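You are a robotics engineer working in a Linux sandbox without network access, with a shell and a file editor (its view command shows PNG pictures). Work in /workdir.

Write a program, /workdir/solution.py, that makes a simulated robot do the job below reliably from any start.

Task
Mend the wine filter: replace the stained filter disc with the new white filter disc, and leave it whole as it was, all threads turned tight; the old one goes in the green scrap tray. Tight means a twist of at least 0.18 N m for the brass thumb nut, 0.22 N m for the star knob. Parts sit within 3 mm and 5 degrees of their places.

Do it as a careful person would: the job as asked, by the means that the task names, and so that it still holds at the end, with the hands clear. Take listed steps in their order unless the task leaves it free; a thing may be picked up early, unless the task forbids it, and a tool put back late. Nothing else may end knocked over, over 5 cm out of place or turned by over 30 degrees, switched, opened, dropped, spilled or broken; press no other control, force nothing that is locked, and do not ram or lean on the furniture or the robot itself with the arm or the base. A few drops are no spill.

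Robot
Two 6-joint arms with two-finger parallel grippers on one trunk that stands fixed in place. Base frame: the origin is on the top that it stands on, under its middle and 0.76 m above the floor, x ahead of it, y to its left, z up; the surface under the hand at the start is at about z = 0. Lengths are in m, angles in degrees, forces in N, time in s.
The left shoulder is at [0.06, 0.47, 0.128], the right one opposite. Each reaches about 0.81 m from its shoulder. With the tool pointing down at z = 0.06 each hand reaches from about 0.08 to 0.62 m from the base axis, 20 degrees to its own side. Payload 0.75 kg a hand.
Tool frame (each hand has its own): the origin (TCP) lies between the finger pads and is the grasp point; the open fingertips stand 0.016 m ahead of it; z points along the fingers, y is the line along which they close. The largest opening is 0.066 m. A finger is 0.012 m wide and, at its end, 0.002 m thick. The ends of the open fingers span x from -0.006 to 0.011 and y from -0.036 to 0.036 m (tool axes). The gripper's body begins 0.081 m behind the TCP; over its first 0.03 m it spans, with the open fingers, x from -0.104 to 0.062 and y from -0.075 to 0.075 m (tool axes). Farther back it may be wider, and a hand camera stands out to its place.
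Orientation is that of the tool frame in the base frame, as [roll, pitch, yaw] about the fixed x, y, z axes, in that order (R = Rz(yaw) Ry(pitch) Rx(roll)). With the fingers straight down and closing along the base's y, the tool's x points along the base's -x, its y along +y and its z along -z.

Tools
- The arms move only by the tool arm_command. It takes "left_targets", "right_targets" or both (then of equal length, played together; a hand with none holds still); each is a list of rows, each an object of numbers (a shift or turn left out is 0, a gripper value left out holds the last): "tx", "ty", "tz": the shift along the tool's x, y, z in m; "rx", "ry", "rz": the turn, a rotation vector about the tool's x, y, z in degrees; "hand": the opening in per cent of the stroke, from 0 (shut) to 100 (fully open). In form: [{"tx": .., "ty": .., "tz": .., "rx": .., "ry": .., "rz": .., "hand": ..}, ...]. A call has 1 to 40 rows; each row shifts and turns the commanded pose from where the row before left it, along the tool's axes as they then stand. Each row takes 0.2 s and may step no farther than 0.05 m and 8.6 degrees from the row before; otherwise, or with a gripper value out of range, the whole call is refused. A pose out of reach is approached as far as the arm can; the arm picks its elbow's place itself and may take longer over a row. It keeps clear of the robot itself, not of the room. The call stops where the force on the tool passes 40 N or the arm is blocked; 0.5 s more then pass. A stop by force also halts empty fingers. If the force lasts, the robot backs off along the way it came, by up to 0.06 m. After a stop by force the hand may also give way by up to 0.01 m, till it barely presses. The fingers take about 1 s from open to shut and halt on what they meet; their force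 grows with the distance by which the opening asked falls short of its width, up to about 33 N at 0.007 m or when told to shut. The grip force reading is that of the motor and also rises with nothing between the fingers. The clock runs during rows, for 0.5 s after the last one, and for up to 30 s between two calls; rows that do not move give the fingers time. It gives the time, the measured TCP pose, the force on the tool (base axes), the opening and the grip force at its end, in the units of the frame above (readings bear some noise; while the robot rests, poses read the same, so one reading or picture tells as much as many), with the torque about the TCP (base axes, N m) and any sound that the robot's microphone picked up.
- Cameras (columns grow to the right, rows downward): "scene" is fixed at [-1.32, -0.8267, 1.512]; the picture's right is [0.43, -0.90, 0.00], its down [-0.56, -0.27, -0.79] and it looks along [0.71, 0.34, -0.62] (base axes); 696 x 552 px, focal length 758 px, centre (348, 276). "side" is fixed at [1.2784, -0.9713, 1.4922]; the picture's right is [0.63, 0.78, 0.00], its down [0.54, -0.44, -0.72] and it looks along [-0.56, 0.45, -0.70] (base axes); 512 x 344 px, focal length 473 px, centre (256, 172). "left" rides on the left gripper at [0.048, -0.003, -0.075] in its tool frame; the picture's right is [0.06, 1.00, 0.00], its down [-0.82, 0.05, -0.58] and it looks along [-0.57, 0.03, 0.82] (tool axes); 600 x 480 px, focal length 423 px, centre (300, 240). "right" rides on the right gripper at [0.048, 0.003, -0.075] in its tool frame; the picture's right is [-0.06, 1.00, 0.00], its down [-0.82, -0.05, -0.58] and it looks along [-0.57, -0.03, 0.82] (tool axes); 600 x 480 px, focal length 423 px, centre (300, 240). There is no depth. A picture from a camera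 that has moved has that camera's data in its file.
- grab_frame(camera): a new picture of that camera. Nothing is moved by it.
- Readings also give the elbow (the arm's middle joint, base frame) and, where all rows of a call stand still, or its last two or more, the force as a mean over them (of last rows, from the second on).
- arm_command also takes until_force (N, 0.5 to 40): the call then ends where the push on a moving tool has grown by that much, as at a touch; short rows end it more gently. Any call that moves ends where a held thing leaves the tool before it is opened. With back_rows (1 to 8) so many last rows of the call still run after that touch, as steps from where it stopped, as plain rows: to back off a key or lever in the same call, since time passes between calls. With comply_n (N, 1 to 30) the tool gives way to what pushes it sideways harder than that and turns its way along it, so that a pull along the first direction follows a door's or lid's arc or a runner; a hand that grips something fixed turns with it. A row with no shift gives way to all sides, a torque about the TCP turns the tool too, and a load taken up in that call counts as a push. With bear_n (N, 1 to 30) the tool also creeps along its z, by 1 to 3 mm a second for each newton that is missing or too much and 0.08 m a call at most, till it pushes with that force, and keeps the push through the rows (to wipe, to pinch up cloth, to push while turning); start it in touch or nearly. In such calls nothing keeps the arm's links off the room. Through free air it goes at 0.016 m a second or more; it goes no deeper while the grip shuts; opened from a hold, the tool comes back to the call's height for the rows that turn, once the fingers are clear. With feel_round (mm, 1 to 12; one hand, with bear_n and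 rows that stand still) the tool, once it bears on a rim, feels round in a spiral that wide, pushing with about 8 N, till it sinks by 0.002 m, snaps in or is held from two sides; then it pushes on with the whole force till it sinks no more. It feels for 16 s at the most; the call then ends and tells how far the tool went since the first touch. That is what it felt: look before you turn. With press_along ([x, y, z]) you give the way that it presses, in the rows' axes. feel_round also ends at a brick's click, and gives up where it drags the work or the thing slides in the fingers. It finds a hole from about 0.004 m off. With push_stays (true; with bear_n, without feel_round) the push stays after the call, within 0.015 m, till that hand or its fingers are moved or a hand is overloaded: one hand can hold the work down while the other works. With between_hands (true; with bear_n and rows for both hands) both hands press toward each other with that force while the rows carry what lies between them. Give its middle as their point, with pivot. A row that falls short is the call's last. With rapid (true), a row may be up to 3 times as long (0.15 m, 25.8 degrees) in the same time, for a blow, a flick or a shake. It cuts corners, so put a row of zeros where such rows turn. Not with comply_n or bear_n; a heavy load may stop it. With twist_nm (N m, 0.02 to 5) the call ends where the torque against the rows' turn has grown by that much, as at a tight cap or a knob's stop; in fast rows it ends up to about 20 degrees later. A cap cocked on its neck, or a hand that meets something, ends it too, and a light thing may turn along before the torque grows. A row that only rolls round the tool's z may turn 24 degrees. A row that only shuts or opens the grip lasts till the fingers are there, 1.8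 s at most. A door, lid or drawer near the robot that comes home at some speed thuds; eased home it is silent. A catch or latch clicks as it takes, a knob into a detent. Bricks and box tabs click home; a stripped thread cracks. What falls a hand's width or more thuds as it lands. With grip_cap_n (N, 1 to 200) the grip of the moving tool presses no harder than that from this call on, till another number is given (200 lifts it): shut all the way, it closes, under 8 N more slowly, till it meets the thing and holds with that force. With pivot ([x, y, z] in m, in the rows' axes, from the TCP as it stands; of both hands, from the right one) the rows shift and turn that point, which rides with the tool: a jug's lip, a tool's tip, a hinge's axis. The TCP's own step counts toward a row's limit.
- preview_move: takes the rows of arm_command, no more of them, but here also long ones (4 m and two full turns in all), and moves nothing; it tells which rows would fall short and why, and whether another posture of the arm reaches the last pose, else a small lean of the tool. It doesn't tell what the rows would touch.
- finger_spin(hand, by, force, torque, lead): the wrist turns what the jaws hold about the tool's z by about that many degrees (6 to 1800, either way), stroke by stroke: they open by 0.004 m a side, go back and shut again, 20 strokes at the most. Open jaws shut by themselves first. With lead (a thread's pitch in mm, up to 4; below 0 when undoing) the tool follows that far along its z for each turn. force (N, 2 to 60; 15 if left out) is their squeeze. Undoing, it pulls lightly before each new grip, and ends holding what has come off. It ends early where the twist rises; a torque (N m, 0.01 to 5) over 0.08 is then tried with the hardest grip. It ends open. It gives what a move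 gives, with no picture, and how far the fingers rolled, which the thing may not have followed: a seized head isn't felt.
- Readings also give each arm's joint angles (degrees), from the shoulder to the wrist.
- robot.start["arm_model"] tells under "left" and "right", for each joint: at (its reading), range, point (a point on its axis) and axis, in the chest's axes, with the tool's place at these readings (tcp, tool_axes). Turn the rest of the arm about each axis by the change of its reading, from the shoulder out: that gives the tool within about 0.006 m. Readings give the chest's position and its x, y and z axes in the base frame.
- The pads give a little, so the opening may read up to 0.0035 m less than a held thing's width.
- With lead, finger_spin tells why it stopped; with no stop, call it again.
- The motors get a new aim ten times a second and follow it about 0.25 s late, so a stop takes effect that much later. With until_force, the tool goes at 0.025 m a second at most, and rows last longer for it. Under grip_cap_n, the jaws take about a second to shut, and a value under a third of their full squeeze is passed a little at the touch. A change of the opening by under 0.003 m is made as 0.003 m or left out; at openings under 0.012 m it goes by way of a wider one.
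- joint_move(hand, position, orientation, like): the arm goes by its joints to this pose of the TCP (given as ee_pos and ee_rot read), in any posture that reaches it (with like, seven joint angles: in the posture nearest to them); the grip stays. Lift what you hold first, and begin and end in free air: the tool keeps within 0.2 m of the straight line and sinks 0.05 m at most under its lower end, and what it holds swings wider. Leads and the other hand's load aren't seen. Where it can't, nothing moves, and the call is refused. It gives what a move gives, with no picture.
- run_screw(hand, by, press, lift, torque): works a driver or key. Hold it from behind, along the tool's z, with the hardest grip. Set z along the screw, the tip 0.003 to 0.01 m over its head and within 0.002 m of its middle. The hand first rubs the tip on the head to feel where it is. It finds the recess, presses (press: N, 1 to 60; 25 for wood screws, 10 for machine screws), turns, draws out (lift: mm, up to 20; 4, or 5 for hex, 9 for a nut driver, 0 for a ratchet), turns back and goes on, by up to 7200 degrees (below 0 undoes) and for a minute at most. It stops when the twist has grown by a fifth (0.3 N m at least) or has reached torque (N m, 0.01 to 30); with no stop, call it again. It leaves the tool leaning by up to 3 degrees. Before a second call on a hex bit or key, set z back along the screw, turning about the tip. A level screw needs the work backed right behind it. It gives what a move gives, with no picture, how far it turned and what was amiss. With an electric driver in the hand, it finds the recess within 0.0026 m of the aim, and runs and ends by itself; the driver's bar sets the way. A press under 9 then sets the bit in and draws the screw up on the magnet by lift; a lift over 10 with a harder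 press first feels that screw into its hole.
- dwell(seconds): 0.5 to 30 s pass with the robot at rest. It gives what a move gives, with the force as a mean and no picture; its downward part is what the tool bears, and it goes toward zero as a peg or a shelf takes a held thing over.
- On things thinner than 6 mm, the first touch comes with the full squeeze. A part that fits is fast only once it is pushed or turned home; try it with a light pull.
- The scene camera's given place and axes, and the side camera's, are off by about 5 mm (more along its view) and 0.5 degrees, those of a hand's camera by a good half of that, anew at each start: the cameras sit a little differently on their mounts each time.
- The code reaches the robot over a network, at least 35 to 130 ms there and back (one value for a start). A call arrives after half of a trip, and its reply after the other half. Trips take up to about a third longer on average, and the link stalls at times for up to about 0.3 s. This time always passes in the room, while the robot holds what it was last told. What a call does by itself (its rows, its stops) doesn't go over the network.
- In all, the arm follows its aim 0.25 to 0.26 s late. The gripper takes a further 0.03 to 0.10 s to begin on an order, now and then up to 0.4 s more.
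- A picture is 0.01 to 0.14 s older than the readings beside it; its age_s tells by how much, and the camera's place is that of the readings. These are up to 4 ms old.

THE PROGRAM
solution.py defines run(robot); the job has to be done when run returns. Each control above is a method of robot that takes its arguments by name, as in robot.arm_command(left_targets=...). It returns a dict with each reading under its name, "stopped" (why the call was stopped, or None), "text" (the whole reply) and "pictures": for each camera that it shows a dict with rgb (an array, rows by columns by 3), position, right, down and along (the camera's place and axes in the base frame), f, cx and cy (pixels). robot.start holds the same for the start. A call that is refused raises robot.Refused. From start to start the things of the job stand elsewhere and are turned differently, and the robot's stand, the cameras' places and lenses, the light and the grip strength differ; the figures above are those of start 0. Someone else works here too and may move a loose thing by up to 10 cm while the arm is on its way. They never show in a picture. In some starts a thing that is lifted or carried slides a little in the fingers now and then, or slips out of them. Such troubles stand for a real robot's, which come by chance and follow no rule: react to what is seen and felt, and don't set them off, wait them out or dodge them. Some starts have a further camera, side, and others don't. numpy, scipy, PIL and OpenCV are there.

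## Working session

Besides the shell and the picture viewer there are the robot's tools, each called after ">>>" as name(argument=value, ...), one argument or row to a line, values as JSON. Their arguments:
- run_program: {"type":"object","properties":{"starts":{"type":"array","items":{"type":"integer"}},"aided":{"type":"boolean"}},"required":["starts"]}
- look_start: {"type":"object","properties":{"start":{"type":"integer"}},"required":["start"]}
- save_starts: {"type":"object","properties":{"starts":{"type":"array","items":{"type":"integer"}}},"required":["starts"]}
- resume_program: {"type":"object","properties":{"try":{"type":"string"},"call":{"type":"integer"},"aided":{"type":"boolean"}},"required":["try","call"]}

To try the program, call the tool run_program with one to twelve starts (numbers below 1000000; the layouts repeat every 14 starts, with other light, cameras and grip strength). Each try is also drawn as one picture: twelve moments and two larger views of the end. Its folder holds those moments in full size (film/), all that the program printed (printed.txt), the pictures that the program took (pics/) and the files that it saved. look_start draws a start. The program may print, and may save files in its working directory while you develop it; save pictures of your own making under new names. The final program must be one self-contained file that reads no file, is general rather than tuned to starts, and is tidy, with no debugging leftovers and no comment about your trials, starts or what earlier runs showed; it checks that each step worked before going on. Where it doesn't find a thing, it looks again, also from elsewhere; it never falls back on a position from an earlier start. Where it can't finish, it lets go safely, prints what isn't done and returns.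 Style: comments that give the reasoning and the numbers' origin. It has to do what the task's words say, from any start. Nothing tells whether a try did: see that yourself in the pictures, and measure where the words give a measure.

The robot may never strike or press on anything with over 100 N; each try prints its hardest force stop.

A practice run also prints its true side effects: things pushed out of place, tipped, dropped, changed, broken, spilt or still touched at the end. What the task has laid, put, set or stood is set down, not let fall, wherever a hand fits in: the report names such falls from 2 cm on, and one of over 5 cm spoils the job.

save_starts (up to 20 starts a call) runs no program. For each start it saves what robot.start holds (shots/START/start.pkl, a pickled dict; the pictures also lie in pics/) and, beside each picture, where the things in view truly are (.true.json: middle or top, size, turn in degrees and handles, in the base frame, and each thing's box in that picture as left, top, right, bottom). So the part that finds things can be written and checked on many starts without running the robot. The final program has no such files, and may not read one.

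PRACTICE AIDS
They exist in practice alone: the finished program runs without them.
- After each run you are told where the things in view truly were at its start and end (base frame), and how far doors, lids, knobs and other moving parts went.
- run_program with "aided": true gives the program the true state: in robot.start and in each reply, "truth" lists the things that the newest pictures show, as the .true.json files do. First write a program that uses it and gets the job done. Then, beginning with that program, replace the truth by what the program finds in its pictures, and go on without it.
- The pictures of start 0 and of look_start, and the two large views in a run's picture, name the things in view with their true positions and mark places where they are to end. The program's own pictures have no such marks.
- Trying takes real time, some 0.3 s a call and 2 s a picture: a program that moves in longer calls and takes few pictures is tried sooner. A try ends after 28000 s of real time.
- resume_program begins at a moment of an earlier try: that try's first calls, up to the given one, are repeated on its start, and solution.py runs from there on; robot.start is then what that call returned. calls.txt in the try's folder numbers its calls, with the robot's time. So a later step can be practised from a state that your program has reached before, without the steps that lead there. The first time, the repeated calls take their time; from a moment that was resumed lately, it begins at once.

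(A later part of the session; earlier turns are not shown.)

```bash
cd /workdir && cat src/a_vision.py
```

```text
"""Mend the wine filter: replace its stained disc with the new one.

The filter is a stack on a threaded rod: base, lower disc, stained disc, thumb nut, clear dome, star knob. The left arm
takes off knob, dome and nut and sets them down. The right arm, on the tray's side, scraps the stained disc. The left
arm then puts on the new disc, the nut, the dome and the knob.

The bores leave about a millimetre of play, while the arms' readings are off by millimetres and degrees. Therefore:
- each arm first calibrates itself with its hand camera on a disc;
- a part is found by fitting its round edges in that camera's picture, last of all right before it is gripped;
- each small move is aimed anew from the readings, with the lead that the joints' friction needs.
The force readings are mostly friction, so a touch is told from the hand not getting on. A part that has slipped or
been moved is looked for however it lies, stood on its spot again, and the step is repeated.

Lengths are in m, angles in rad, twists in N m. A part's place is the middle of its top.
"""
from collections import namedtuple
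from functools import partial
from itertools import chain, islice, product

import cv2
import numpy as np
from scipy.optimize import least_squares
from scipy.spatial.transform import Rotation
from hook import Proxy, say, saw, mm  #D

UP = np.array([0.0, 0.0, 1.0])
LEVEL = np.array([1.0, 1.0, 0.0])
RAD = np.pi / 180


# ---------------------------------------------------------------- Geometry

def turn(vector):
    """Rotation matrix of a rotation vector (radians)."""
    return cv2.Rodrigues(np.asarray(vector, float))[0]


def turn_of(matrix):
    """Rotation vector (radians) of a rotation matrix."""
    return Rotation.from_matrix(matrix).as_rotvec()


def angle_between(a, b):
    return np.arctan2(np.linalg.norm(np.cross(a, b)), a @ b)


def unit(vector):
    return vector / np.linalg.norm(vector, axis=-1, keepdims=True)


def toward(angle):
    return np.array([np.cos(angle), np.sin(angle), 0.0])


def apart(a, b):
    """Level distance between places."""
    return np.linalg.norm((a - b)[..., :2], axis=-1)


def at_height(place, z):
    return np.r_[place[:2], z]


def gaps(points, solids):
    """How far each point is from the nearest of some upright cylinders (x, y, radius, bottom, top); below 0 inside."""
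    solids, points = np.array(solids), points[..., None, :]
    beyond_ends = np.maximum(solids[:, 3] - points[..., 2], points[..., 2] - solids[:, 4])
    beyond_side = np.hypot(points[..., 0] - solids[:, 0], points[..., 1] - solids[:, 1]) - solids[:, 2]
    return np.maximum(beyond_side, beyond_ends).min(axis=-1)


# ---------------------------------------------------------------- Pictures

def sample(image, pixels):
    """Bilinear values of an image at an (n, m, 2) array of pixel places."""
    return cv2.remap(image, pixels.astype(np.float32), None, cv2.INTER_LINEAR, borderMode=cv2.BORDER_REPLICATE)


def table_colour(rgb):
    """The grey of the table top: leaving out the dark fingers, the bluer half of the pixels (wood and fruit are warm)."""
    pixels = rgb[::4, ::4].reshape(-1, 3).astype(float) + 1
    pixels = pixels[pixels.mean(axis=1) > 80]
    cool = pixels[:, 2] / pixels[:, 0]
    return np.median(pixels[cool > np.median(cool)], axis=0)


class View:
    """A picture with the place and axes (right, down, along) of its camera; hidden marks the fingers' pixels."""

    def __init__(self, picture, grey, axes, place, hidden=None):
        self.f, self.centre = picture["f"], np.array([picture["cx"] - 0.5, picture["cy"] - 0.5])
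        self.axes, self.place = axes, place
        self.raw = picture["rgb"]  #D
        # Dividing by the table's grey cancels light and colour cast; the slight blur evens out the grain. Differences
        # of logarithms ignore shadows, and the 0.08 keeps the grain of dark pixels out of them.
        rgb = cv2.GaussianBlur(picture["rgb"].astype(np.float32), (0, 0), 0.7) / grey.astype(np.float32)
        red, green, blue = cv2.split(np.log(cv2.GaussianBlur(rgb, (0, 0), 0.8) + 0.08))
        self.channel = {
            "colour": rgb,
            "bright": np.minimum(rgb.max(axis=2) + 1.5 * np.ptp(rgb, axis=2), 1.1),  # low only on black: the knob
            "cream": (rgb[..., 0] + rgb[..., 1]) / 2 - 0.75 * rgb[..., 2],  # a white disc's face, not its grey rim or hub
            "red": red - green,  # the stained face
            "yellow": green - blue,  # brass
            "green": green - np.maximum(red, blue),  # the tray
        }
        # The dome's wall makes the table some 7 % more yellow. Neutral greys do too, but they also look redder.
        yellow, red = (cv2.GaussianBlur(self.channel[name], (0, 0), 1.5) for name in ("yellow", "red"))
        self.channel["tinted"] = ((abs(yellow - 0.075) < 0.045) & (abs(red) < 0.028)).astype(np.float32)
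        self.free = np.ones(rgb.shape[:2], np.float32)
        if hidden is not None:
            self.free[hidden] = 0
        self.free[:3] = self.free[-3:] = self.free[:, :3] = self.free[:, -3:] = 0

    def project(self, points):
        local = (points - self.place) @ self.axes
        return self.centre + self.f * local[..., :2] / np.maximum(local[..., 2:], 1e-3)

    def off_ray(self, point, other):
        """How far point lies from the line of sight to other."""
        return np.linalg.norm(np.cross(point - self.place, unit(other - self.place)))

    def on_level(self, pixels, z):
        """Where the rays of these pixels meet the level z."""
        rays = np.c_[(pixels - self.centre) / self.f, np.ones(len(pixels))] @ self.axes.T
        return self.place + rays * ((z - self.place[2]) / np.minimum(rays[:, 2:], -1e-3))

    def from_above(self, middle, reach, cell):
        """Pixel places of a level square grid about middle: rows along x, columns along y."""
        steps = np.arange(-round(reach / cell), round(reach / cell) + 1) * cell
        grid = np.stack(np.meshgrid(steps, steps, [0.0], indexing="ij"), axis=-1)[:, :, 0]
        return self.project(middle + grid), steps

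    def edges(self, pixels, normals, channel, sign, width):
        """The strongest edge within width pixels along each normal: its offset, its step, and whether it's in sight."""
        along = np.arange(-width - 1.5, width + 1.6, 0.5)
        places = pixels[:, None] + along[None, :, None] * normals[:, None]
        profile = sample(self.channel[channel], places)
        step = profile[:, 4:] - profile[:, :-4]  # across 2 px, the width of a blurred edge
        if sign:
            step = sign * step
        else:
            step = np.sqrt((np.atleast_3d(step) ** 2).mean(axis=2))
        along = along[2:-2]
        free = sample(self.free, places)[:, 2:-2] > 0.99
        # Of like edges the nearer one wins; a parabola through the peak places it between the samples.
        best = np.argmax((step * free * (1 - 0.4 * (along / width) ** 2))[:, 1:-1], axis=1) + 1
        rows = np.arange(len(best))
        before, peak, after = (step[rows, best + k] for k in (-1, 0, 1))
        offset = along[best] + 0.25 * np.clip((before - after) / np.minimum(before - 2 * peak + after, -1e-6), -2, 2)
        return offset, peak * free[rows, best], free[:, len(along) // 2]


# ---------------------------------------------------------------- The parts

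class Ring:
    """An edge round an upright part's axis, at a height over its top (so mostly below 0).

    sign: +1 where the channel rises outward, -1 where it falls, 0 for either. half: +1 for the side toward the camera
    alone, -1 for the far side. step: the least change that counts, above the channel's grain. coarse: whether the edge
    is plain enough to search by. lobes: how far the knob's six lobes stand out.
    """

    def __init__(self, radius, height, channel, sign, half=0, step=0.04, coarse=True, lobes=0.0):
        self.radius, self.height, self.channel, self.sign = radius, height, channel, sign
        self.half, self.step, self.coarse = half, step, coarse
        angle = np.linspace(0, 2 * np.pi, int(np.clip(radius * 3000, 36, 96)), endpoint=False)
        self.radial = np.c_[np.cos(angle), np.sin(angle), 0 * angle]
        self.points = (radius + lobes * np.cos(6 * angle))[:, None] * self.radial + UP * height
        self.outward = unit(np.cross(np.roll(self.points, -1, 0) - np.roll(self.points, 1, 0), UP))

    def shown(self, eye):
        return self.half * ((eye - self.points) * self.outward).sum(1) >= 0


class Rim(Ring):
    """A ring seen from any side: the part's own solids tell what shows of it. outline: only where it bounds the part."""
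    # Steps along the line of sight, close enough not to miss a disc's plate.
    RAY = np.array([0.002, 0.005, 0.009, 0.015, 0.024, 0.036])[:, None, None]

    def __init__(self, solids, *ring, outline=False, **options):
        super().__init__(*ring, **options)
        self.solids, self.ray = solids, np.r_[self.RAY, -self.RAY] if outline else self.RAY

    def shown(self, eye):
        points = self.radius * self.radial + UP * self.height
        return gaps(points + self.ray * unit(eye - points), self.solids).min(axis=0) > -0.0004


class Part:
    """A part of the filter. Its sizes are triangulated from close pictures of it; heights count from its top.

    solids: its shape, as cylinders. rings, rims: its edges when upright, and when it lies anyhow. width: the opening
    that is read while it is held. depth: how far the fingertips go down it, about 1 mm short of what lies below.
    seat: its top's height over the table in the whole filter. grasp: the height to take it at when it lies askew.
    waist: the height about which it looks alike when turned over. phases: turns (degrees) from which to fit its lobes.
    pitch, thread: its thread's pitch and the length that it runs down. tight: the twist that the task asks for.
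    """

    def __init__(self, name, solids, rings, rims, width, depth, seat, grasp, waist,
                 phases=(0,), pitch=0.0, thread=0.0, tight=0.0):
        self.name, self.solids, self.seat = name, solids, seat
        self.radius, self.height = max(solid[2] for solid in solids), -min(solid[3] for solid in solids)
        self.width, self.depth, self.grasp, self.waist = width, depth, grasp, waist
        self.rings, self.rims, self.phases = rings, rims, phases
        self.pitch, self.thread, self.tight = pitch, thread, tight
        around = np.array([toward(angle) for angle in np.arange(0, 360, 20) * RAD])
        self.hull = np.concatenate([radius * around + UP * end for _, _, radius, *ends in solids for end in ends])

    def span(self, axis):
        """The opening that is read while it is held with this axis in the tool frame: across, or else by its ends."""
        return self.width if abs(axis[1]) < 0.7 else self.height - 0.002


def disc(name, channel, seat):
    """A plate 100 mm across, with a narrow grey rim, on a hub 30 mm across."""
    solids = [(0, 0, 0.015, -0.028, 0), (0, 0, 0.05, -0.0248, -0.0162)]
    rings = [Ring(0.0472, -0.0166, channel, -1, -1), Ring(0.0475, -0.0157, channel, -1, 1),
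             Ring(0.0151, 0, channel, 1, -1), Ring(0.015, -0.0133, channel, 1, 1),
             Ring(0.05, -0.0157, "colour", 0, -1, coarse=False), Ring(0.015, 0, "colour", 0, 1, coarse=False)]
    step = 0.15 if channel == "red" else 0.04
    rims = [Rim(solids, 0.0474, -0.0162, channel, -1, step=step), Rim(solids, 0.0474, -0.0246, channel, -1, step=step),
            Rim(solids, 0.015, -0.0133, channel, 1, step=step), Rim(solids, 0.015, -0.0276, channel, 1, step=step),
            Rim(solids, 0.015, 0, "colour", 0)]
    return Part(name, solids, rings, rims, width=0.0286, depth=0.0123, seat=seat, grasp=-0.006, waist=-0.0204)


def nut():
    """A knurled brass cylinder with an M12 thread."""
    solids = [(0, 0, 0.0154, -0.015, 0)]
    rings = [Ring(0.0154, 0, "yellow", -1, -1, step=0.1), Ring(0.0153, 0, "colour", 0, 1),
             Ring(0.0154, -0.0148, "yellow", -1, 1, step=0.1, coarse=False)]
    rims = [rim for end in (0, -0.015) for rim in (Rim(solids, 0.0154, end, "yellow", -1, step=0.1, outline=True),
                                                   Rim(solids, 0.0062, end, "colour", 0, coarse=False))]
    return Part("thumb nut", solids, rings, rims, width=0.0286, depth=0.0132, seat=0.105, grasp=-0.0075, waist=-0.0075,
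                pitch=0.00175, thread=0.0105, tight=0.18)


def dome():
    """The clear wall shows hardly any edges, so the dome is found, and held, by its neck; see also weigh()."""
    solids = [(0, 0, 0.018, -0.0125, 0), (0, 0, 0.045, -0.03, -0.0125), (0, 0, 0.063, -0.096, -0.03)]
    rings = [Ring(0.018, 0, "colour", 0, step=0.02), Ring(0.0067, 0, "colour", 0, step=0.02),
             Ring(0.018, -0.0125, "colour", 0, 1, step=0.02, coarse=False)]
    rims = [Rim(solids[:1], radius, end, "colour", 0, step=0.02) for radius in (0.018, 0.0067) for end in (0, -0.0125)]
    return Part("dome", solids, rings, rims, width=0.0351, depth=0.0117, seat=0.126, grasp=-0.006, waist=-0.00625)


def knob():
    """A black six-lobed head on a shank with an M8 thread. Only its outline shows."""
    solids = [(0, 0, 0.02, -0.0135, -0.0038), (0, 0, 0.012, -0.027, 0)]
    rings = [Ring(0.0202, -0.0038, "bright", 1, -1, step=0.08, lobes=0.0018),
             Ring(0.0199, -0.0135, "bright", 1, 1, step=0.05, lobes=0.0019)]
    rims = [Rim(solids, radius, height, "bright", 1, step=0.08, lobes=lobes, outline=True)
            for radius, height, lobes in ((0.0202, -0.0038, 0.0018), (0.02, -0.0135, 0.0019), (0.012, -0.027, 0))]
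    return Part("star knob", solids, rings, rims, width=0.039, depth=0.023, seat=0.153, grasp=-0.009, waist=-0.0087,
                phases=(0, 15, 30, 45), pitch=0.00125, thread=0.0075, tight=0.22)


LOWER, OLD, NEW = disc("lower disc", "cream", 0.062), disc("stained disc", "red", 0.090), disc("new disc", "cream", 0.090)
NUT, DOME, KNOB = nut(), dome(), knob()


# ---------------------------------------------------------------- Finding the parts

class Fit(namedtuple("Fit", "top axes share")):
    """A part's pose (the middle of its top, its axes) and the share of its edges that the pictures bear out."""

    @property
    def tilt(self):
        return angle_between(self.axes[:, 2], UP)

    def at(self, height):
        return self.top + self.axes[:, 2] * height

    def turned_over(self, part):
        return Fit(self.at(2 * part.waist), self.axes * [1, -1, -1], self.share)


def best_first(fits):
    return sorted(fits, key=lambda fit: -fit.share)


def search(view, rings, middle, reach, cell, count=4, blur=1.5):
    """The likeliest places of an upright part's top on the level of middle.

    Seen from above, each ring is a circle of known size, which is correlated with the picture's slopes. These are
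    capped, so that a whole faint ring outweighs a piece of a stark edge.
    """
    total = 0
    for ring in (ring for ring in rings if ring.coarse):
        pad = int(ring.radius / cell) + 3
        pixels, steps = view.from_above(middle + UP * ring.height, (round(reach / cell) + pad) * cell, cell)
        plane = np.atleast_3d(cv2.GaussianBlur(sample(view.channel[ring.channel], pixels), (0, 0), blur))
        free = cv2.erode(sample(view.free, pixels), np.ones((5, 5)))
        slope = np.array(np.gradient(plane, axis=(0, 1))) * blur * 2.5
        size = np.sqrt((slope ** 2).sum(axis=0).mean(axis=2))
        slope *= (free / np.maximum(size, 2 * ring.step))[..., None]
        angles = np.linspace(0, 2 * np.pi, 240, endpoint=False)
        out = np.c_[np.cos(angles), np.sin(angles)]
        if ring.half:
            out = out[ring.half * out @ (view.place - middle)[:2] > 0]
        if ring.sign:
            fields, weights = slope, ring.sign * out
        else:  # doubling the angle makes opposite slopes count alike
            fields = [slope[0] ** 2 - slope[1] ** 2, 2 * slope[0] * slope[1]]
            weights = np.c_[out[:, 0] ** 2 - out[:, 1] ** 2, 2 * out[:, 0] * out[:, 1]]
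        for field, weight in zip(fields, weights.T):
            kernel = np.zeros((2 * pad + 1, 2 * pad + 1), np.float32)
            np.add.at(kernel, tuple(np.round(pad + out * ring.radius / cell).astype(int).T), weight / len(out))
            total = total + cv2.matchTemplate(field.mean(axis=2).astype(np.float32), kernel, cv2.TM_CCORR)
    # A whole ring scores about 1.
    peaks = np.argwhere((total == cv2.dilate(total, np.ones((11, 11)))) & (total > max(0.5 * total.max(), 0.1)))
    peaks = sorted(peaks, key=lambda peak: -total[tuple(peak)])[:count]
    return [middle + np.r_[steps[peak + pad], 0] for peak in peaks]


def refine(views, rings, top, axes, give, lean, widths=(8, 5, 3, 2, 2)):
    """Fit the rings to the edges within ever fewer pixels (widths) of them; an edge within 1 px bears the fit out.
    The part may lie about give off in height and lean off its axis."""
    first_top, first_axes = top, axes
    prior = 1 / np.array([0.02, 0.02, give, lean, lean, 0.3]) ** 2
    for width in widths:
        found, expected, in_sight = [], 0, 0
        for view, ring in product(views, rings):
            shown = ring.shown((view.place - top) @ axes)
            if not shown.any() or width > 3 and not ring.coarse:
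                continue
            points, outward = top + ring.points[shown] @ axes.T, ring.outward[shown] @ axes.T
            pixels = view.project(points)
            moves = np.stack([view.project(points + 1e-5 * way) - pixels for way in np.eye(3)], axis=2) / 1e-5
            tangents = np.einsum("npk,nk->np", moves, np.cross(axes[:, 2], outward))
            normals = unit(np.c_[tangents[:, 1], -tangents[:, 0]])
            normals *= np.sign(np.einsum("np,npk,nk->n", normals, moves, outward))[:, None]
            slopes = np.einsum("np,npk->nk", normals, moves)
            offset, step, free = view.edges(pixels, normals, ring.channel, ring.sign, width)
            use = free & (step > ring.step)
            expected, in_sight = expected + len(points), in_sight + free.sum()
            found.append(np.c_[ring.points[shown], slopes, (slopes * points).sum(1) + offset][use])
        if sum(map(len, found)) < 12:  # twice the six unknowns
            return Fit(top, axes, 0.0)
        points, slopes, wanted = np.split(np.concatenate(found), (3, 6), axis=1)

        def misses():
            return (slopes * (top + points @ axes.T)).sum(1) - wanted[:, 0]

        # Gauss-Newton with Cauchy weights against stray edges; 0.25 as neighbouring edge points err alike.
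        for _ in range(4):
            miss, jacobian = misses(), np.c_[slopes, np.cross(points @ axes.T, slopes)]
            weight = 0.25 / (1 + (miss / max(0.5, width / 4)) ** 2)
            drift = np.r_[0, 0, top[2] - first_top[2], np.cross(first_axes[:, 2], axes[:, 2])[:2], 0]
            x = -np.linalg.solve(jacobian.T @ (jacobian * weight[:, None]) + np.diag(prior),
                                 jacobian.T @ (weight * miss) + prior * drift)
            top, axes = top + x[:3], turn(x[3:]) @ axes
    # What the fingers hide doesn't count against a fit, unless it is over half of it.
    return Fit(top, axes, (np.abs(misses()) < 1.0).sum() / max(in_sight, expected / 2))


def find(view, part, guess, reach, give=0.003, lean=0.002, least=0.5):
    """The upright part's fit within reach of guess, or None. The part itself bears out 0.7 to 1 of its edges; other
    things, under a half. For the nut both are a quarter less: its knurl frays its rim, and little else is yellow."""
    best = Fit(guess, np.eye(3), 0.0)
    for rise in (0, -1.7 * give, 1.7 * give):
        for top in search(view, part.rings, guess + UP * rise, reach, 0.001 if reach < 0.04 else 0.002):
            for phase in part.phases:
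                fit = refine([view], part.rings, top, turn(UP * phase * RAD), give, lean,
                             (14, 10, 6, 3, 2, 2) if lean > 0.01 else (8, 5, 3, 2, 2))
                best = best_first([best, fit])[0]
        if best.share > 0.7:
            break
    say("  find", part.name, mm(best.top), "d", mm(best.top - guess), "share %.2f" % best.share, (best.axes[:2, 2] / RAD).round(1))  #D
    return best if best.share > least * (0.75 if part is NUT else 1) else None


def lying_ways():
    """Axes for a part that lies anyhow, some 30 degrees apart."""
    for tilt in np.arange(0, 181, 30) * RAD:
        for heading in np.linspace(0, 2 * np.pi, max(1, round(12 * np.sin(tilt))), endpoint=False):
            yield turn(toward(heading) * tilt)


WALL = np.array([0.055 * toward(angle * RAD) - UP * depth for angle in range(0, 360, 15) for depth in (0.04, 0.065, 0.09)])


def weigh(views, part, fit):
    """The dome's neck looks alike from both ends, and much like a hub or the nut. So its fit counts only as far as the
    pixels just inside its wall are tinted: most of them are on the table, a third to a half on the filter."""
    if part is not DOME:
        return fit
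    tints = []
    for view in views:
        pixels = view.project(fit.top + WALL @ fit.axes.T)[None]
        free = sample(view.free, pixels)
        tints.append((sample(view.channel["tinted"], pixels) * free).sum() / max(free.sum(), len(WALL) / 2))
    return fit._replace(share=fit.share * np.sqrt(min(np.mean(tints) / 0.7, 1)))


def find_lying(view, part, guess, reach, count):
    """Fits of the part, however it lies, with its waist near guess. Blurred rings pick out blobs of its size."""
    size, fits = part.rings[0].radius, []
    for top in search(view, part.rings, guess - UP * part.waist, reach, size / 8, count):
        blob = top + UP * part.waist
        width = int(0.4 * size * view.f / np.linalg.norm(blob - view.place)) + 2
        rough = [refine([view], part.rims, blob - axes[:, 2] * part.waist, axes, 0.02, 0.4, (width, width // 2 + 2, 4))
                 for axes in lying_ways()]
        for fit in best_first(rough)[:4]:
            fits += [refine([view], part.rims, way.top, way.axes @ turn(UP * phase * RAD), 0.02, 0.4, (10, 6, 4, 3, 2))
                     for way in (fit, fit.turned_over(part)) for phase in part.phases[::2]]
    return best_first(weigh([view], part, fit) for fit in fits)


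def agree(views, part, fit):
    """The fit that suits all the views; its share is the mean of what each view makes of it."""
    fit = refine(views, part.rims, fit.top, fit.axes, 0.03, 0.5, (14, 10, 6, 4, 3))
    shares = [refine([view], part.rims, fit.top, fit.axes, 0.001, 0.02, (3, 2)).share for view in views]
    return weigh(views, part, fit._replace(share=np.mean(shares)))


def find_heading(views, middle, radius, yellow, arms):
    """The direction of one of the evenly spaced arms by which a thing that is so yellow reaches out past radius."""
    angles, total = np.arange(360) * RAD, 0
    circle = middle + radius * np.array([toward(angle) for angle in angles])
    for view in views:
        pixels = view.project(circle)[None]
        total += ((sample(view.channel["yellow"], pixels) > yellow) * sample(view.free, pixels))[0] @ np.exp(1j * arms * angles)
    say("  heading", arms, round(np.angle(total) / arms / RAD, 1), round(abs(total)))  #D
    return np.angle(total) / arms


def find_tray(view, z):
    """The middle of what shows of the green tray on a table at height z, or None; and whether that is all of it."""
    green = cv2.morphologyEx(((view.channel["green"] > 0.12) * view.free).astype(np.uint8), cv2.MORPH_CLOSE, np.ones((5, 5)))
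    piece = None
    for outline in sorted(cv2.findContours(green, cv2.RETR_EXTERNAL, cv2.CHAIN_APPROX_NONE)[0], key=len)[::-1][:3]:
        # The tray is 0.15 m square and 0.028 high, with a floor 4 mm thick. Taken at half height it looks a little larger.
        middle, sides, _ = cv2.minAreaRect(view.on_level(outline[:, 0], z + 0.014)[:, :2].astype(np.float32))
        say("  tray", mm(np.array(middle)), mm(np.array(sides)))  #D
        if 0.14 < min(sides) and max(sides) < 0.21:
            return np.r_[middle, z + 0.004], True
        if piece is None and 0.03 < min(sides) and max(sides) < 0.21:
            piece = np.r_[middle, z + 0.004]
    return piece, False
```

```bash
cd /workdir && cat src/b_arm.py
```

```text
# ---------------------------------------------------------------- An arm

class Failed(Exception):
    """A step can't be done."""


class Lost(Failed):
    """A part is out of sight or out of reach; trying again won't help."""


class Slipped(Failed):
    """The held part has left the fingers."""


def finger_edges(opening):
    """Points along three straight edges of each finger's outline in the tool frame, all running the same way round it.
    The tips are 0.016 ahead of the TCP; widths and slopes are triangulated from the hand camera at several openings."""
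    along = np.linspace(0, 1, 20)[:, None]
    for side in (-1, 1):
        y = side * opening / 2
        yield np.array([0.0070, y, 0.016]) + along[::side] * [-0.007, 0, 0]
        yield np.array([-0.0014, y, 0.016]) + (0.003 + 0.037 * along[::side]) * [-0.355, side * 0.10, -1]
        yield np.array([0.0084, y + side * 0.0021, 0.016]) + (0.003 + 0.02 * along[::-side]) * [0.20, side * 0.435, -1]


def orthogonal(matrix):
    u, _, v = np.linalg.svd(matrix)
    return u @ v


class Arm:
    """An arm's model, calibration and motion. Moves are planned in joint angles q, where its errors and friction lie.

    errors: the offsets of the six joints, a shift of the whole arm (3), a shift (3) and a tilt (2) of the camera.
    leads: how far a command has to lie off each joint's angle to move it forward (first row) or back (second row).
    """
    # From the arm model: wrist centre to TCP, and shoulder to wrist centre (6 mm short of full stretch).
    WRIST, REACH = 0.2, 0.6

    def __init__(self, robot, side):
        self.robot, self.side = robot, side
        start = robot.start
        model, chest, picture = start["arm_model"][side], np.array(start["chest position"]), start["pictures"][side]
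        # Seven joints are listed, one of them a dummy. The last counts anticlockwise from above with the fingers down.
        self.live = [j for j, axis in enumerate(model["axis"]) if any(axis)]
        self.model_axes, self.model_tcp = orthogonal(np.array(model["tool_axes"]).T), np.array(model["tcp"]) + chest
        self.sense = np.r_[np.ones(5), -np.sign(model["axis"][self.live[5]] @ self.model_axes[:, 2])]
        self.joint_axes = unit(np.array(model["axis"])[self.live]) * self.sense[:, None]
        self.joint_points = np.array(model["point"])[self.live] + chest
        self.q_model = np.array(model["at"])[self.live] * self.sense * RAD
        self.limits = np.array(model["range"])[self.live] * self.sense[:, None] * RAD
        self.shoulder = self.joint_points[1]
        self.inward = -np.sign(self.shoulder[1])
        self.errors = np.zeros(14)
        # First guesses, which follow() corrects: friction either way, and the centimetre of sag at shoulder and elbow.
        self.leads = np.array([[0.3, -0.3, 0.0, 0.2, 0.3, 0.3], [-0.3, -1.8, -1.1, -0.2, -0.3, -0.3]]) * RAD
        self.load, self.span = None, 0.0  # the held part, and the opening that goes with it
        self.read(start)
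        self.q_told = self.q
        tcp, axes, _ = self.fk(self.q)
        self.camera_axes = orthogonal(axes.T @ np.array([picture["right"], picture["down"], picture["along"]]).T)
        self.camera_place = axes.T @ (picture["position"] - tcp)
        self.grey = table_colour(picture["rgb"])
        self.mark_fingers(picture)

    def fk(self, q):
        """TCP, tool axes and Jacobian of the arm model at joint angles q."""
        axes, shift, ways, points = np.eye(3), np.zeros(3), [], []
        for way, point, angle in zip(self.joint_axes, self.joint_points, q - self.q_model):
            ways.append(axes @ way)
            points.append(axes @ point + shift)
            step = turn(way * angle)
            axes, shift = axes @ step, shift + axes @ (point - step @ point)
        tcp = axes @ self.model_tcp + shift
        return tcp, axes @ self.model_axes, np.r_[np.cross(ways, tcp - np.array(points)).T, np.array(ways).T]

    def ik(self, tcp, axes, q):
        for _ in range(40):
            now, now_axes, jacobian = self.fk(q)
            miss = np.r_[tcp - now, turn_of(axes @ now_axes.T)]
            if np.abs(miss).max() < 2e-5:
                return q
            step = np.linalg.solve(jacobian.T @ jacobian + 1e-6 * np.eye(6), jacobian.T @ miss)
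            q = q + step * min(1, 0.3 / np.abs(step).max())
        return None

    def read(self, reply):
        """Take in a reply. The angles read to 0.1 degree, a millimetre at the hand; the TCP's place refines them."""
        q = np.array(reply[self.side + "_joint angles"])[self.live] * self.sense * RAD
        axes = Rotation.from_euler("xyz", reply[self.side + "_ee_rot"], degrees=True).as_matrix()
        fine = self.ik(np.array(reply[self.side + "_ee_pos"]), axes, q)
        self.q = q if fine is None else fine
        self.opening = reply[self.side + "_grip_width"]
        self.twist = reply[self.side + "_ft_torque"][2]

    def pose(self, q=None, errors=None):
        """Where the TCP and the tool axes truly are."""
        q, errors = self.q if q is None else q, self.errors if errors is None else errors
        tcp, axes, _ = self.fk(q + errors[:6])
        return tcp + errors[6:9], axes

    @property
    def tcp(self):
        return self.pose()[0]

    @property
    def axes(self):
        return self.pose()[1]

    def joints_for(self, tcp, axes, near):
        """The angles nearest to near for a true pose, 3 degrees inside the joints' ranges to leave room for the leads."""
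        q = self.ik(tcp - self.errors[6:9], axes, near + self.errors[:6])
        if q is not None:
            q = q - self.errors[:6]
            allowed = np.clip(q, self.limits.min(axis=1) + 3 * RAD, self.limits.max(axis=1) - 3 * RAD)
            if np.abs(q - allowed).max() < 8 * RAD:
                return allowed
        raise Failed("a pose is out of the %s arm's reach" % self.side)

    def bearing(self, place):
        return np.arctan2(*(place - self.shoulder)[1::-1])

    def down(self, place, spin=0.0, lean=0.0):
        """Tool axes at place, fingers down. Spin 0 has the camera looking away from the shoulder; a lean tips the
        fingers toward the camera's side and leaves the line along which they close level."""
        return turn(UP * (self.bearing(place) + spin)) @ np.diag([-1.0, 1.0, -1.0]) @ turn([0, lean, 0])

    def reaches(self, tcp, spin, lean):
        """Whether the arm can lean so above tcp and go down to it, clear of the stretched wrist (where IK flips)."""
        q = self.q * [1, 1, 1, 0, 1, 1] + [self.bearing(tcp) - self.bearing(self.tcp), 0, 0, 0, 0, spin - self.spin(*self.pose())]
        above = at_height(tcp, max(tcp[2] + 0.05, 0.2))
        try:
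            for place, share in ((above, 0), (above, 0.5), (above, 1), (tcp + UP * 0.03, 1), (tcp, 1)):
                axes = self.down(tcp, spin, lean * share)
                q = self.joints_for(self.in_reach(place, axes), axes, q)
                if q[4] < 20 * RAD or abs(q[3]) > 100 * RAD:
                    return False
        except Failed:
            return False
        return np.linalg.norm(self.pose(q)[0] - tcp) < 0.001 and abs(q[5]) < 168 * RAD

    def spin(self, place, axes):
        """The spin, as down() counts it, of these tool axes at place."""
        closing = turn(-UP * self.bearing(place)) @ axes[:, 1]
        return np.arctan2(-closing[0], closing[1])

    def in_reach(self, tcp, axes):
        """tcp, drawn toward the shoulder as far as the arm's length asks."""
        wrist = tcp - self.errors[6:9] - self.WRIST * axes[:, 2] - self.shoulder
        beyond = np.hypot(*wrist[:2]) - np.sqrt(self.REACH ** 2 - wrist[2] ** 2)
        return tcp - unit(wrist * LEVEL) * max(beyond, 0)

    # The camera and the calibration

    def mount(self, errors):
        """The camera's place and axes in the tool frame."""
        return self.camera_place + errors[9:12], turn([errors[12], errors[13], 0]) @ self.camera_axes

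    def camera(self, q=None, errors=None):
        tcp, axes = self.pose(q, errors)
        place, own_axes = self.mount(self.errors if errors is None else errors)
        return tcp + axes @ place, axes @ own_axes

    def mark_fingers(self, picture):
        """Find where the camera sits on the hand from the outline of the open fingers."""
        # The fingers are black; all that is lighter than 120 of 255 counts as the same background.
        view = self.own_view = View(picture, np.full(3, 120.0), None, None)
        light = view.channel["light"] = np.minimum(view.channel["colour"].max(axis=2), 1)
        edges = np.array(list(finger_edges(self.opening)))
        points = edges.reshape(-1, 3)

        def outward():
            return unit(np.gradient(self.own_pixels(edges, self.errors), axis=1)).reshape(-1, 2)[:, ::-1] * [-1, 1]

        # One edge alone could be mistaken for any dark line near it. So all are matched together, at every shift of up to
        # 15 mm. A step of 1.5 mm is 7 px at the fingertips, which a contrast taken 6 px either side doesn't miss.
        shifts = np.array(list(product(np.linspace(-0.015, 0.015, 21), repeat=3)))
        pixels, across = self.own_pixels(points - shifts[:, None], self.errors), 6 * outward()
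        self.errors[9:12] += shifts[np.argmax((sample(light, pixels + across) - sample(light, pixels - across)).sum(axis=1))]
        for width in (10, 6, 4, 2):
            pixels, normals = self.own_pixels(points, self.errors), outward()
            offset, step, _ = view.edges(pixels, normals, "light", 1, width)
            self.finger_marks = [column[step > 0.1] for column in (points, pixels + offset[:, None] * normals, normals)]
            self.errors[9:12] = least_squares(lambda x: self.finger_misses(np.r_[np.zeros(9), x, 0, 0]), self.errors[9:12],
                                              loss="cauchy", f_scale=max(0.5, width / 5), x_scale=1e-3).x
        say("marks", self.side, (np.abs(self.finger_misses(self.errors)) < 1.5).sum(), mm(self.errors[9:12]))  #D

    def own_pixels(self, points, errors):
        self.own_view.place, self.own_view.axes = self.mount(errors)
        return self.own_view.project(points)

    def finger_misses(self, errors):
        points, pixels, normals = self.finger_marks
        return ((self.own_pixels(points, errors) - pixels) * normals).sum(1)

    def look(self):
        picture = self.robot.grab_frame(camera=self.side)["pictures"][self.side]
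        saw(self)  #D
        return self.view_of(picture)

    def view_of(self, picture):
        """The picture from where the camera truly is, with the fingers (finger_edges, drawn on to their roots) masked."""
        fingers = np.zeros(picture["rgb"].shape[:2], np.uint8)
        outline = np.array([[-0.0014, 0, 0.016], [0.0084, 0, 0.016], [0.0084, 0.0021, 0.016], [0.0204, 0.0282, -0.044],
                            [0.0204, 0.03, -0.058], [-0.027, 0.03, -0.058], [-0.027, 0.0072, -0.056]])
        for side in (-1, 1):
            pixels = self.own_pixels((outline + [0, self.opening / 2, 0]) * [1, side, 1], self.errors)
            cv2.fillPoly(fingers, [np.round(pixels).astype(np.int32)], 1)
        place, axes = self.camera()
        return View(picture, self.grey, axes, place, cv2.dilate(fingers, np.ones((9, 9))) > 0)

    def calibrate(self, sightings):
        """Fit the errors to sightings (joint angles, top and axis in the camera's axes) of one level disc.
        Gives the disc's top and the worst miss."""
        # How large the errors may be, by the robot's data: 2 to 6 degrees at the hand, millimetres at the camera.
        spread = np.r_[np.array([3, 2, 2, 5, 3, 5]) * RAD, [0.01] * 3, [0.004] * 3, [0.3 * RAD] * 2]

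        def misses(x):
            errors, top, out = x[:14], x[14:], []
            for q, seen, axis in sightings:
                place, axes = self.camera(q, errors)
                off = seen - (top - place) @ axes
                # Half a pixel is 0.4 mm and 0.25 degrees at the disc, and more along the line of sight. The last
                # term pins the frame, which the sightings leave free, to where the hand is read to be.
                out += [(off - 0.6 * (off @ unit(seen)) * unit(seen)) / 0.0004, (axes @ axis)[:2] / (0.25 * RAD),
                        (self.pose(q, errors)[0] - self.fk(q)[0]) / (0.008 * len(sightings) ** 0.5)]
            return np.concatenate(out + [errors / spread, self.finger_misses(errors) / 3])

        place, axes = self.camera(sightings[-1][0])
        scale = np.r_[spread, [0.01] * 3]
        rough = least_squares(misses, np.r_[self.errors, place + axes @ sightings[-1][1]], x_scale=scale, max_nfev=8)
        fit = least_squares(misses, rough.x, loss="soft_l1", x_scale=scale, max_nfev=6)
        self.errors = fit.x[:14]
        return fit.x[14:], 0.0004 * np.abs(fit.fun[:8 * len(sightings)].reshape(-1, 8)[:, :3]).max()

    # Moving

    def rows_between(self, q, next_q):
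        """The row from q to next_q, halved till it is within a row's limits (0.05 m, 8.6 degrees, 24 of roll alone)."""
        (tcp, axes, _), (next_tcp, next_axes, _) = self.fk(q), self.fk(next_q)
        shift, turning = axes.T @ (next_tcp - tcp), turn_of(axes.T @ next_axes) / RAD
        if np.linalg.norm(shift) > 0.048 or np.linalg.norm(turning) > (8.4 if np.any(q[:5] != next_q[:5]) else 23):
            return self.rows_between(q, (q + next_q) / 2) + self.rows_between((q + next_q) / 2, next_q)
        return [dict(zip(("tx", "ty", "tz", "rx", "ry", "rz"), map(float, np.r_[shift, turning])))]

    def send(self, told, hand=None, still=1, **options):
        """Command these joint angles row by row. False if the robot stopped the call or couldn't follow it."""
        rows, done = [], True
        for q in told:
            rows += self.rows_between(self.q_told, q)
            self.q_told = q
        rows += [{} for _ in range(still)]
        if hand is not None:
            rows[0]["hand"] = hand
        for k in range(0, len(rows), 40):
            reply = self.robot.arm_command(**{self.side + "_targets": rows[k:k + 40]}, **options)
            self.read(reply)
            if reply["stopped"] or "out of reach" in reply["text"]:
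                self.q_told, done = self.q, False
                break
        # The pads give by 3.5 mm at most; 8 mm under the part's span they hold nothing.
        if self.load and ("left the tool" in reply["text"] or self.opening < self.span - 0.008):
            part, self.load = self.load, None
            raise Slipped("the %s slipped from the fingers" % part.name)
        return done

    def wake(self):
        """A move by joints to where the arm is: from here on the commanded angles are known."""
        self.q_told = self.q + self.leads.mean(axis=0)
        tcp, axes, _ = self.fk(self.q_told)
        like = np.zeros(7)
        like[self.live] = self.q * self.sense / RAD
        self.read(self.robot.joint_move(hand=self.side, position=tcp.tolist(), like=like.tolist(),
                                        orientation=Rotation.from_matrix(axes).as_euler("xyz", degrees=True).tolist()))

    def follow(self, path, gain=0.6):
        """Run through wanted joint angles, each told with the lead that friction and weight need. A share (gain) of
        what a joint then falls short goes into its lead; a joint that isn't to move keeps its command."""
        last, lead, way, told = self.q, self.q_told - self.q, np.zeros(6, int), []
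        for q in path:
            moves = np.abs(q - last) > 0.02 * RAD
            way = np.where(moves, np.sign(q - last), way).astype(int)
            lead = np.where(moves, np.where(way > 0, *self.leads), lead)
            last = np.where(moves, q, last)
            told.append(last + lead)
        if not self.send(told):
            return False
        short = np.clip(last - self.q, -RAD, RAD) * gain
        self.leads += [short * (way > 0), short * (way < 0)]
        # Friction is never nil: the forward lead stays above the backward one.
        overlap = np.maximum(self.leads[1] - self.leads[0] + 0.15 * RAD, 0)
        self.leads += [overlap * (way < 0), -overlap * (way > 0)]
        return True

    def move(self, places, axes, step=0.03):
        """Straight moves through free air to one place or by way of several, kept within the arm's reach. The hand
        turns during the longest leg; a large spin is made first, as rows that only roll go three times as fast."""
        places = np.atleast_2d(places)
        change = self.spin(places[-1], axes) - self.spin(*self.pose())
        if abs(change) > 45 * RAD:
            self.roll(np.clip(self.q[5] + change, -165 * RAD, 165 * RAD) - self.q[5])
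        start, first = self.pose()
        legs = np.diff(np.r_[[start], places], axis=0)
        turning = np.argmax(apart(legs, 0))
        path = [self.q]
        for leg, place in enumerate(places):
            swing = (self.bearing(places[-1]) - self.bearing(start)) * (leg == turning)
            rest = turn_of(first.T @ turn(-UP * swing) @ axes) * (leg == turning)
            count = int(max(np.linalg.norm(legs[leg]) / step, (abs(swing) + np.linalg.norm(rest)) / (6 * RAD))) + 1
            for k in range(1, count + 1):
                way = turn(UP * swing * k / count) @ first @ turn(rest * k / count)
                path.append(self.joints_for(self.in_reach(place - legs[leg] * (1 - k / count), way), way, path[-1]))
            first = way
            path.append(path[-1])
        if not self.follow(path[1:-1]):
            self.relax()
            raise Failed("the %s hand met something" % self.side)
        say(self.side[0], "move", mm(places[-1]), "miss", mm(self.tcp - places[-1]), (turn_of(self.axes @ axes.T) / RAD).round(1))  #D

    def nudge(self, tcp, axes):
        """One small step. The wrist joints stay put for slight errors of angle, and the big joints make up for it."""
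        now, now_axes = self.pose()
        jacobian = self.fk(self.q + self.errors[:6])[2]
        step = np.linalg.solve(jacobian, np.r_[tcp - now, turn_of(axes @ now_axes.T)])
        step[3:] *= np.abs(step[3:]) > np.array([0.4, 0.2, 1.0]) * RAD
        step[:3] += np.linalg.solve(jacobian[:3, :3], tcp - now - jacobian[:3] @ step)
        count = int(np.abs(step).max() / (4 * RAD)) + 1
        done = self.follow([self.q + step * (k + 1) / count for k in range(count)])
        say("    nudge", mm(tcp), mm(self.tcp - tcp), (turn_of(self.axes @ axes.T) / RAD).round(1))  #D
        return done

    def slide(self, tcp, axes, step=0.004, give=0.011, play=0.0):
        """Straight up or down to tcp in short steps, each aimed anew. False where something is in the way: the hand
        has fallen short by give in all, which at the arm's 0.7 N/mm is a push of some newtons. Within play of the
        line the hand isn't steered, so that the rod can guide a part."""
        way, short, free = np.sign(tcp[2] - self.tcp[2]), 0, None
        while way * (tcp[2] - self.tcp[2]) > 0.001:
            now = self.tcp
            if short == 0:
                free = self.leads.copy()
            asked = min(step, way * (tcp[2] - now[2]))
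            done = self.nudge(at_height(tcp + np.clip(now - tcp, -play, play), now[2] + way * asked), axes)
            gained = way * (self.tcp[2] - now[2])
            short = 0 if gained > min(0.6 * asked, 0.003) else short + asked - gained
            if short > give or not done:
                self.leads = free  # what they have grown by was the obstacle, not friction
                say("  blocked at", mm(self.tcp))  #D
                return False
        return True

    def settle(self, tcp, axes):
        """Home in on a grip pose. The filter's base is light and loose: a grip that is 2 mm off its axis rocks it."""
        near = np.array([0.0006, 0.0009, 0.0015])
        for attempt in range(10):
            if np.all(np.abs((self.tcp - tcp) @ self.axes) < near * max(1, attempt / 5)):
                return True
            self.nudge(tcp, axes)
        say("  UNSETTLED", mm(self.tcp - tcp))  #D
        return False

    def press(self, depth):
        """Aim so much lower, to keep a held part down on its thread."""
        self.follow([self.joints_for(self.tcp - UP * depth, self.axes, self.q)], gain=0)

    def relax(self):
        """Stop pushing: the middle of the leads just carries the arm's weight."""
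        self.send([self.q + self.leads.mean(axis=0)])

    def roll(self, angle, rate=20, **options):
        """Turn the last joint alone, by rate degrees a row, so that the tool's axis stays where it is."""
        count = int(abs(angle) / (rate * RAD)) + 1
        done = self.send([self.q_told + np.r_[np.zeros(5), angle * (k + 1) / count] for k in range(count)], **options)
        say("  roll", round(angle / RAD), "q6 %.1f lead %.2f" % (self.q[5] / RAD, (self.q_told - self.q)[5] / RAD), mm(self.tcp), "T", self.twist, self.opening)  #D
        return done

    def shut_on(self, part, span):
        """Shut the fingers; whether the opening is then the part's span."""
        self.send([], hand=0)
        say("  grip", self.opening, mm(self.tcp))  #D
        self.load, self.span = part if -0.004 < self.opening - span < 0.006 else None, span
        return self.load is part

    def let_go(self):
        self.relax()
        self.load = None
        self.send([], hand=100)
```

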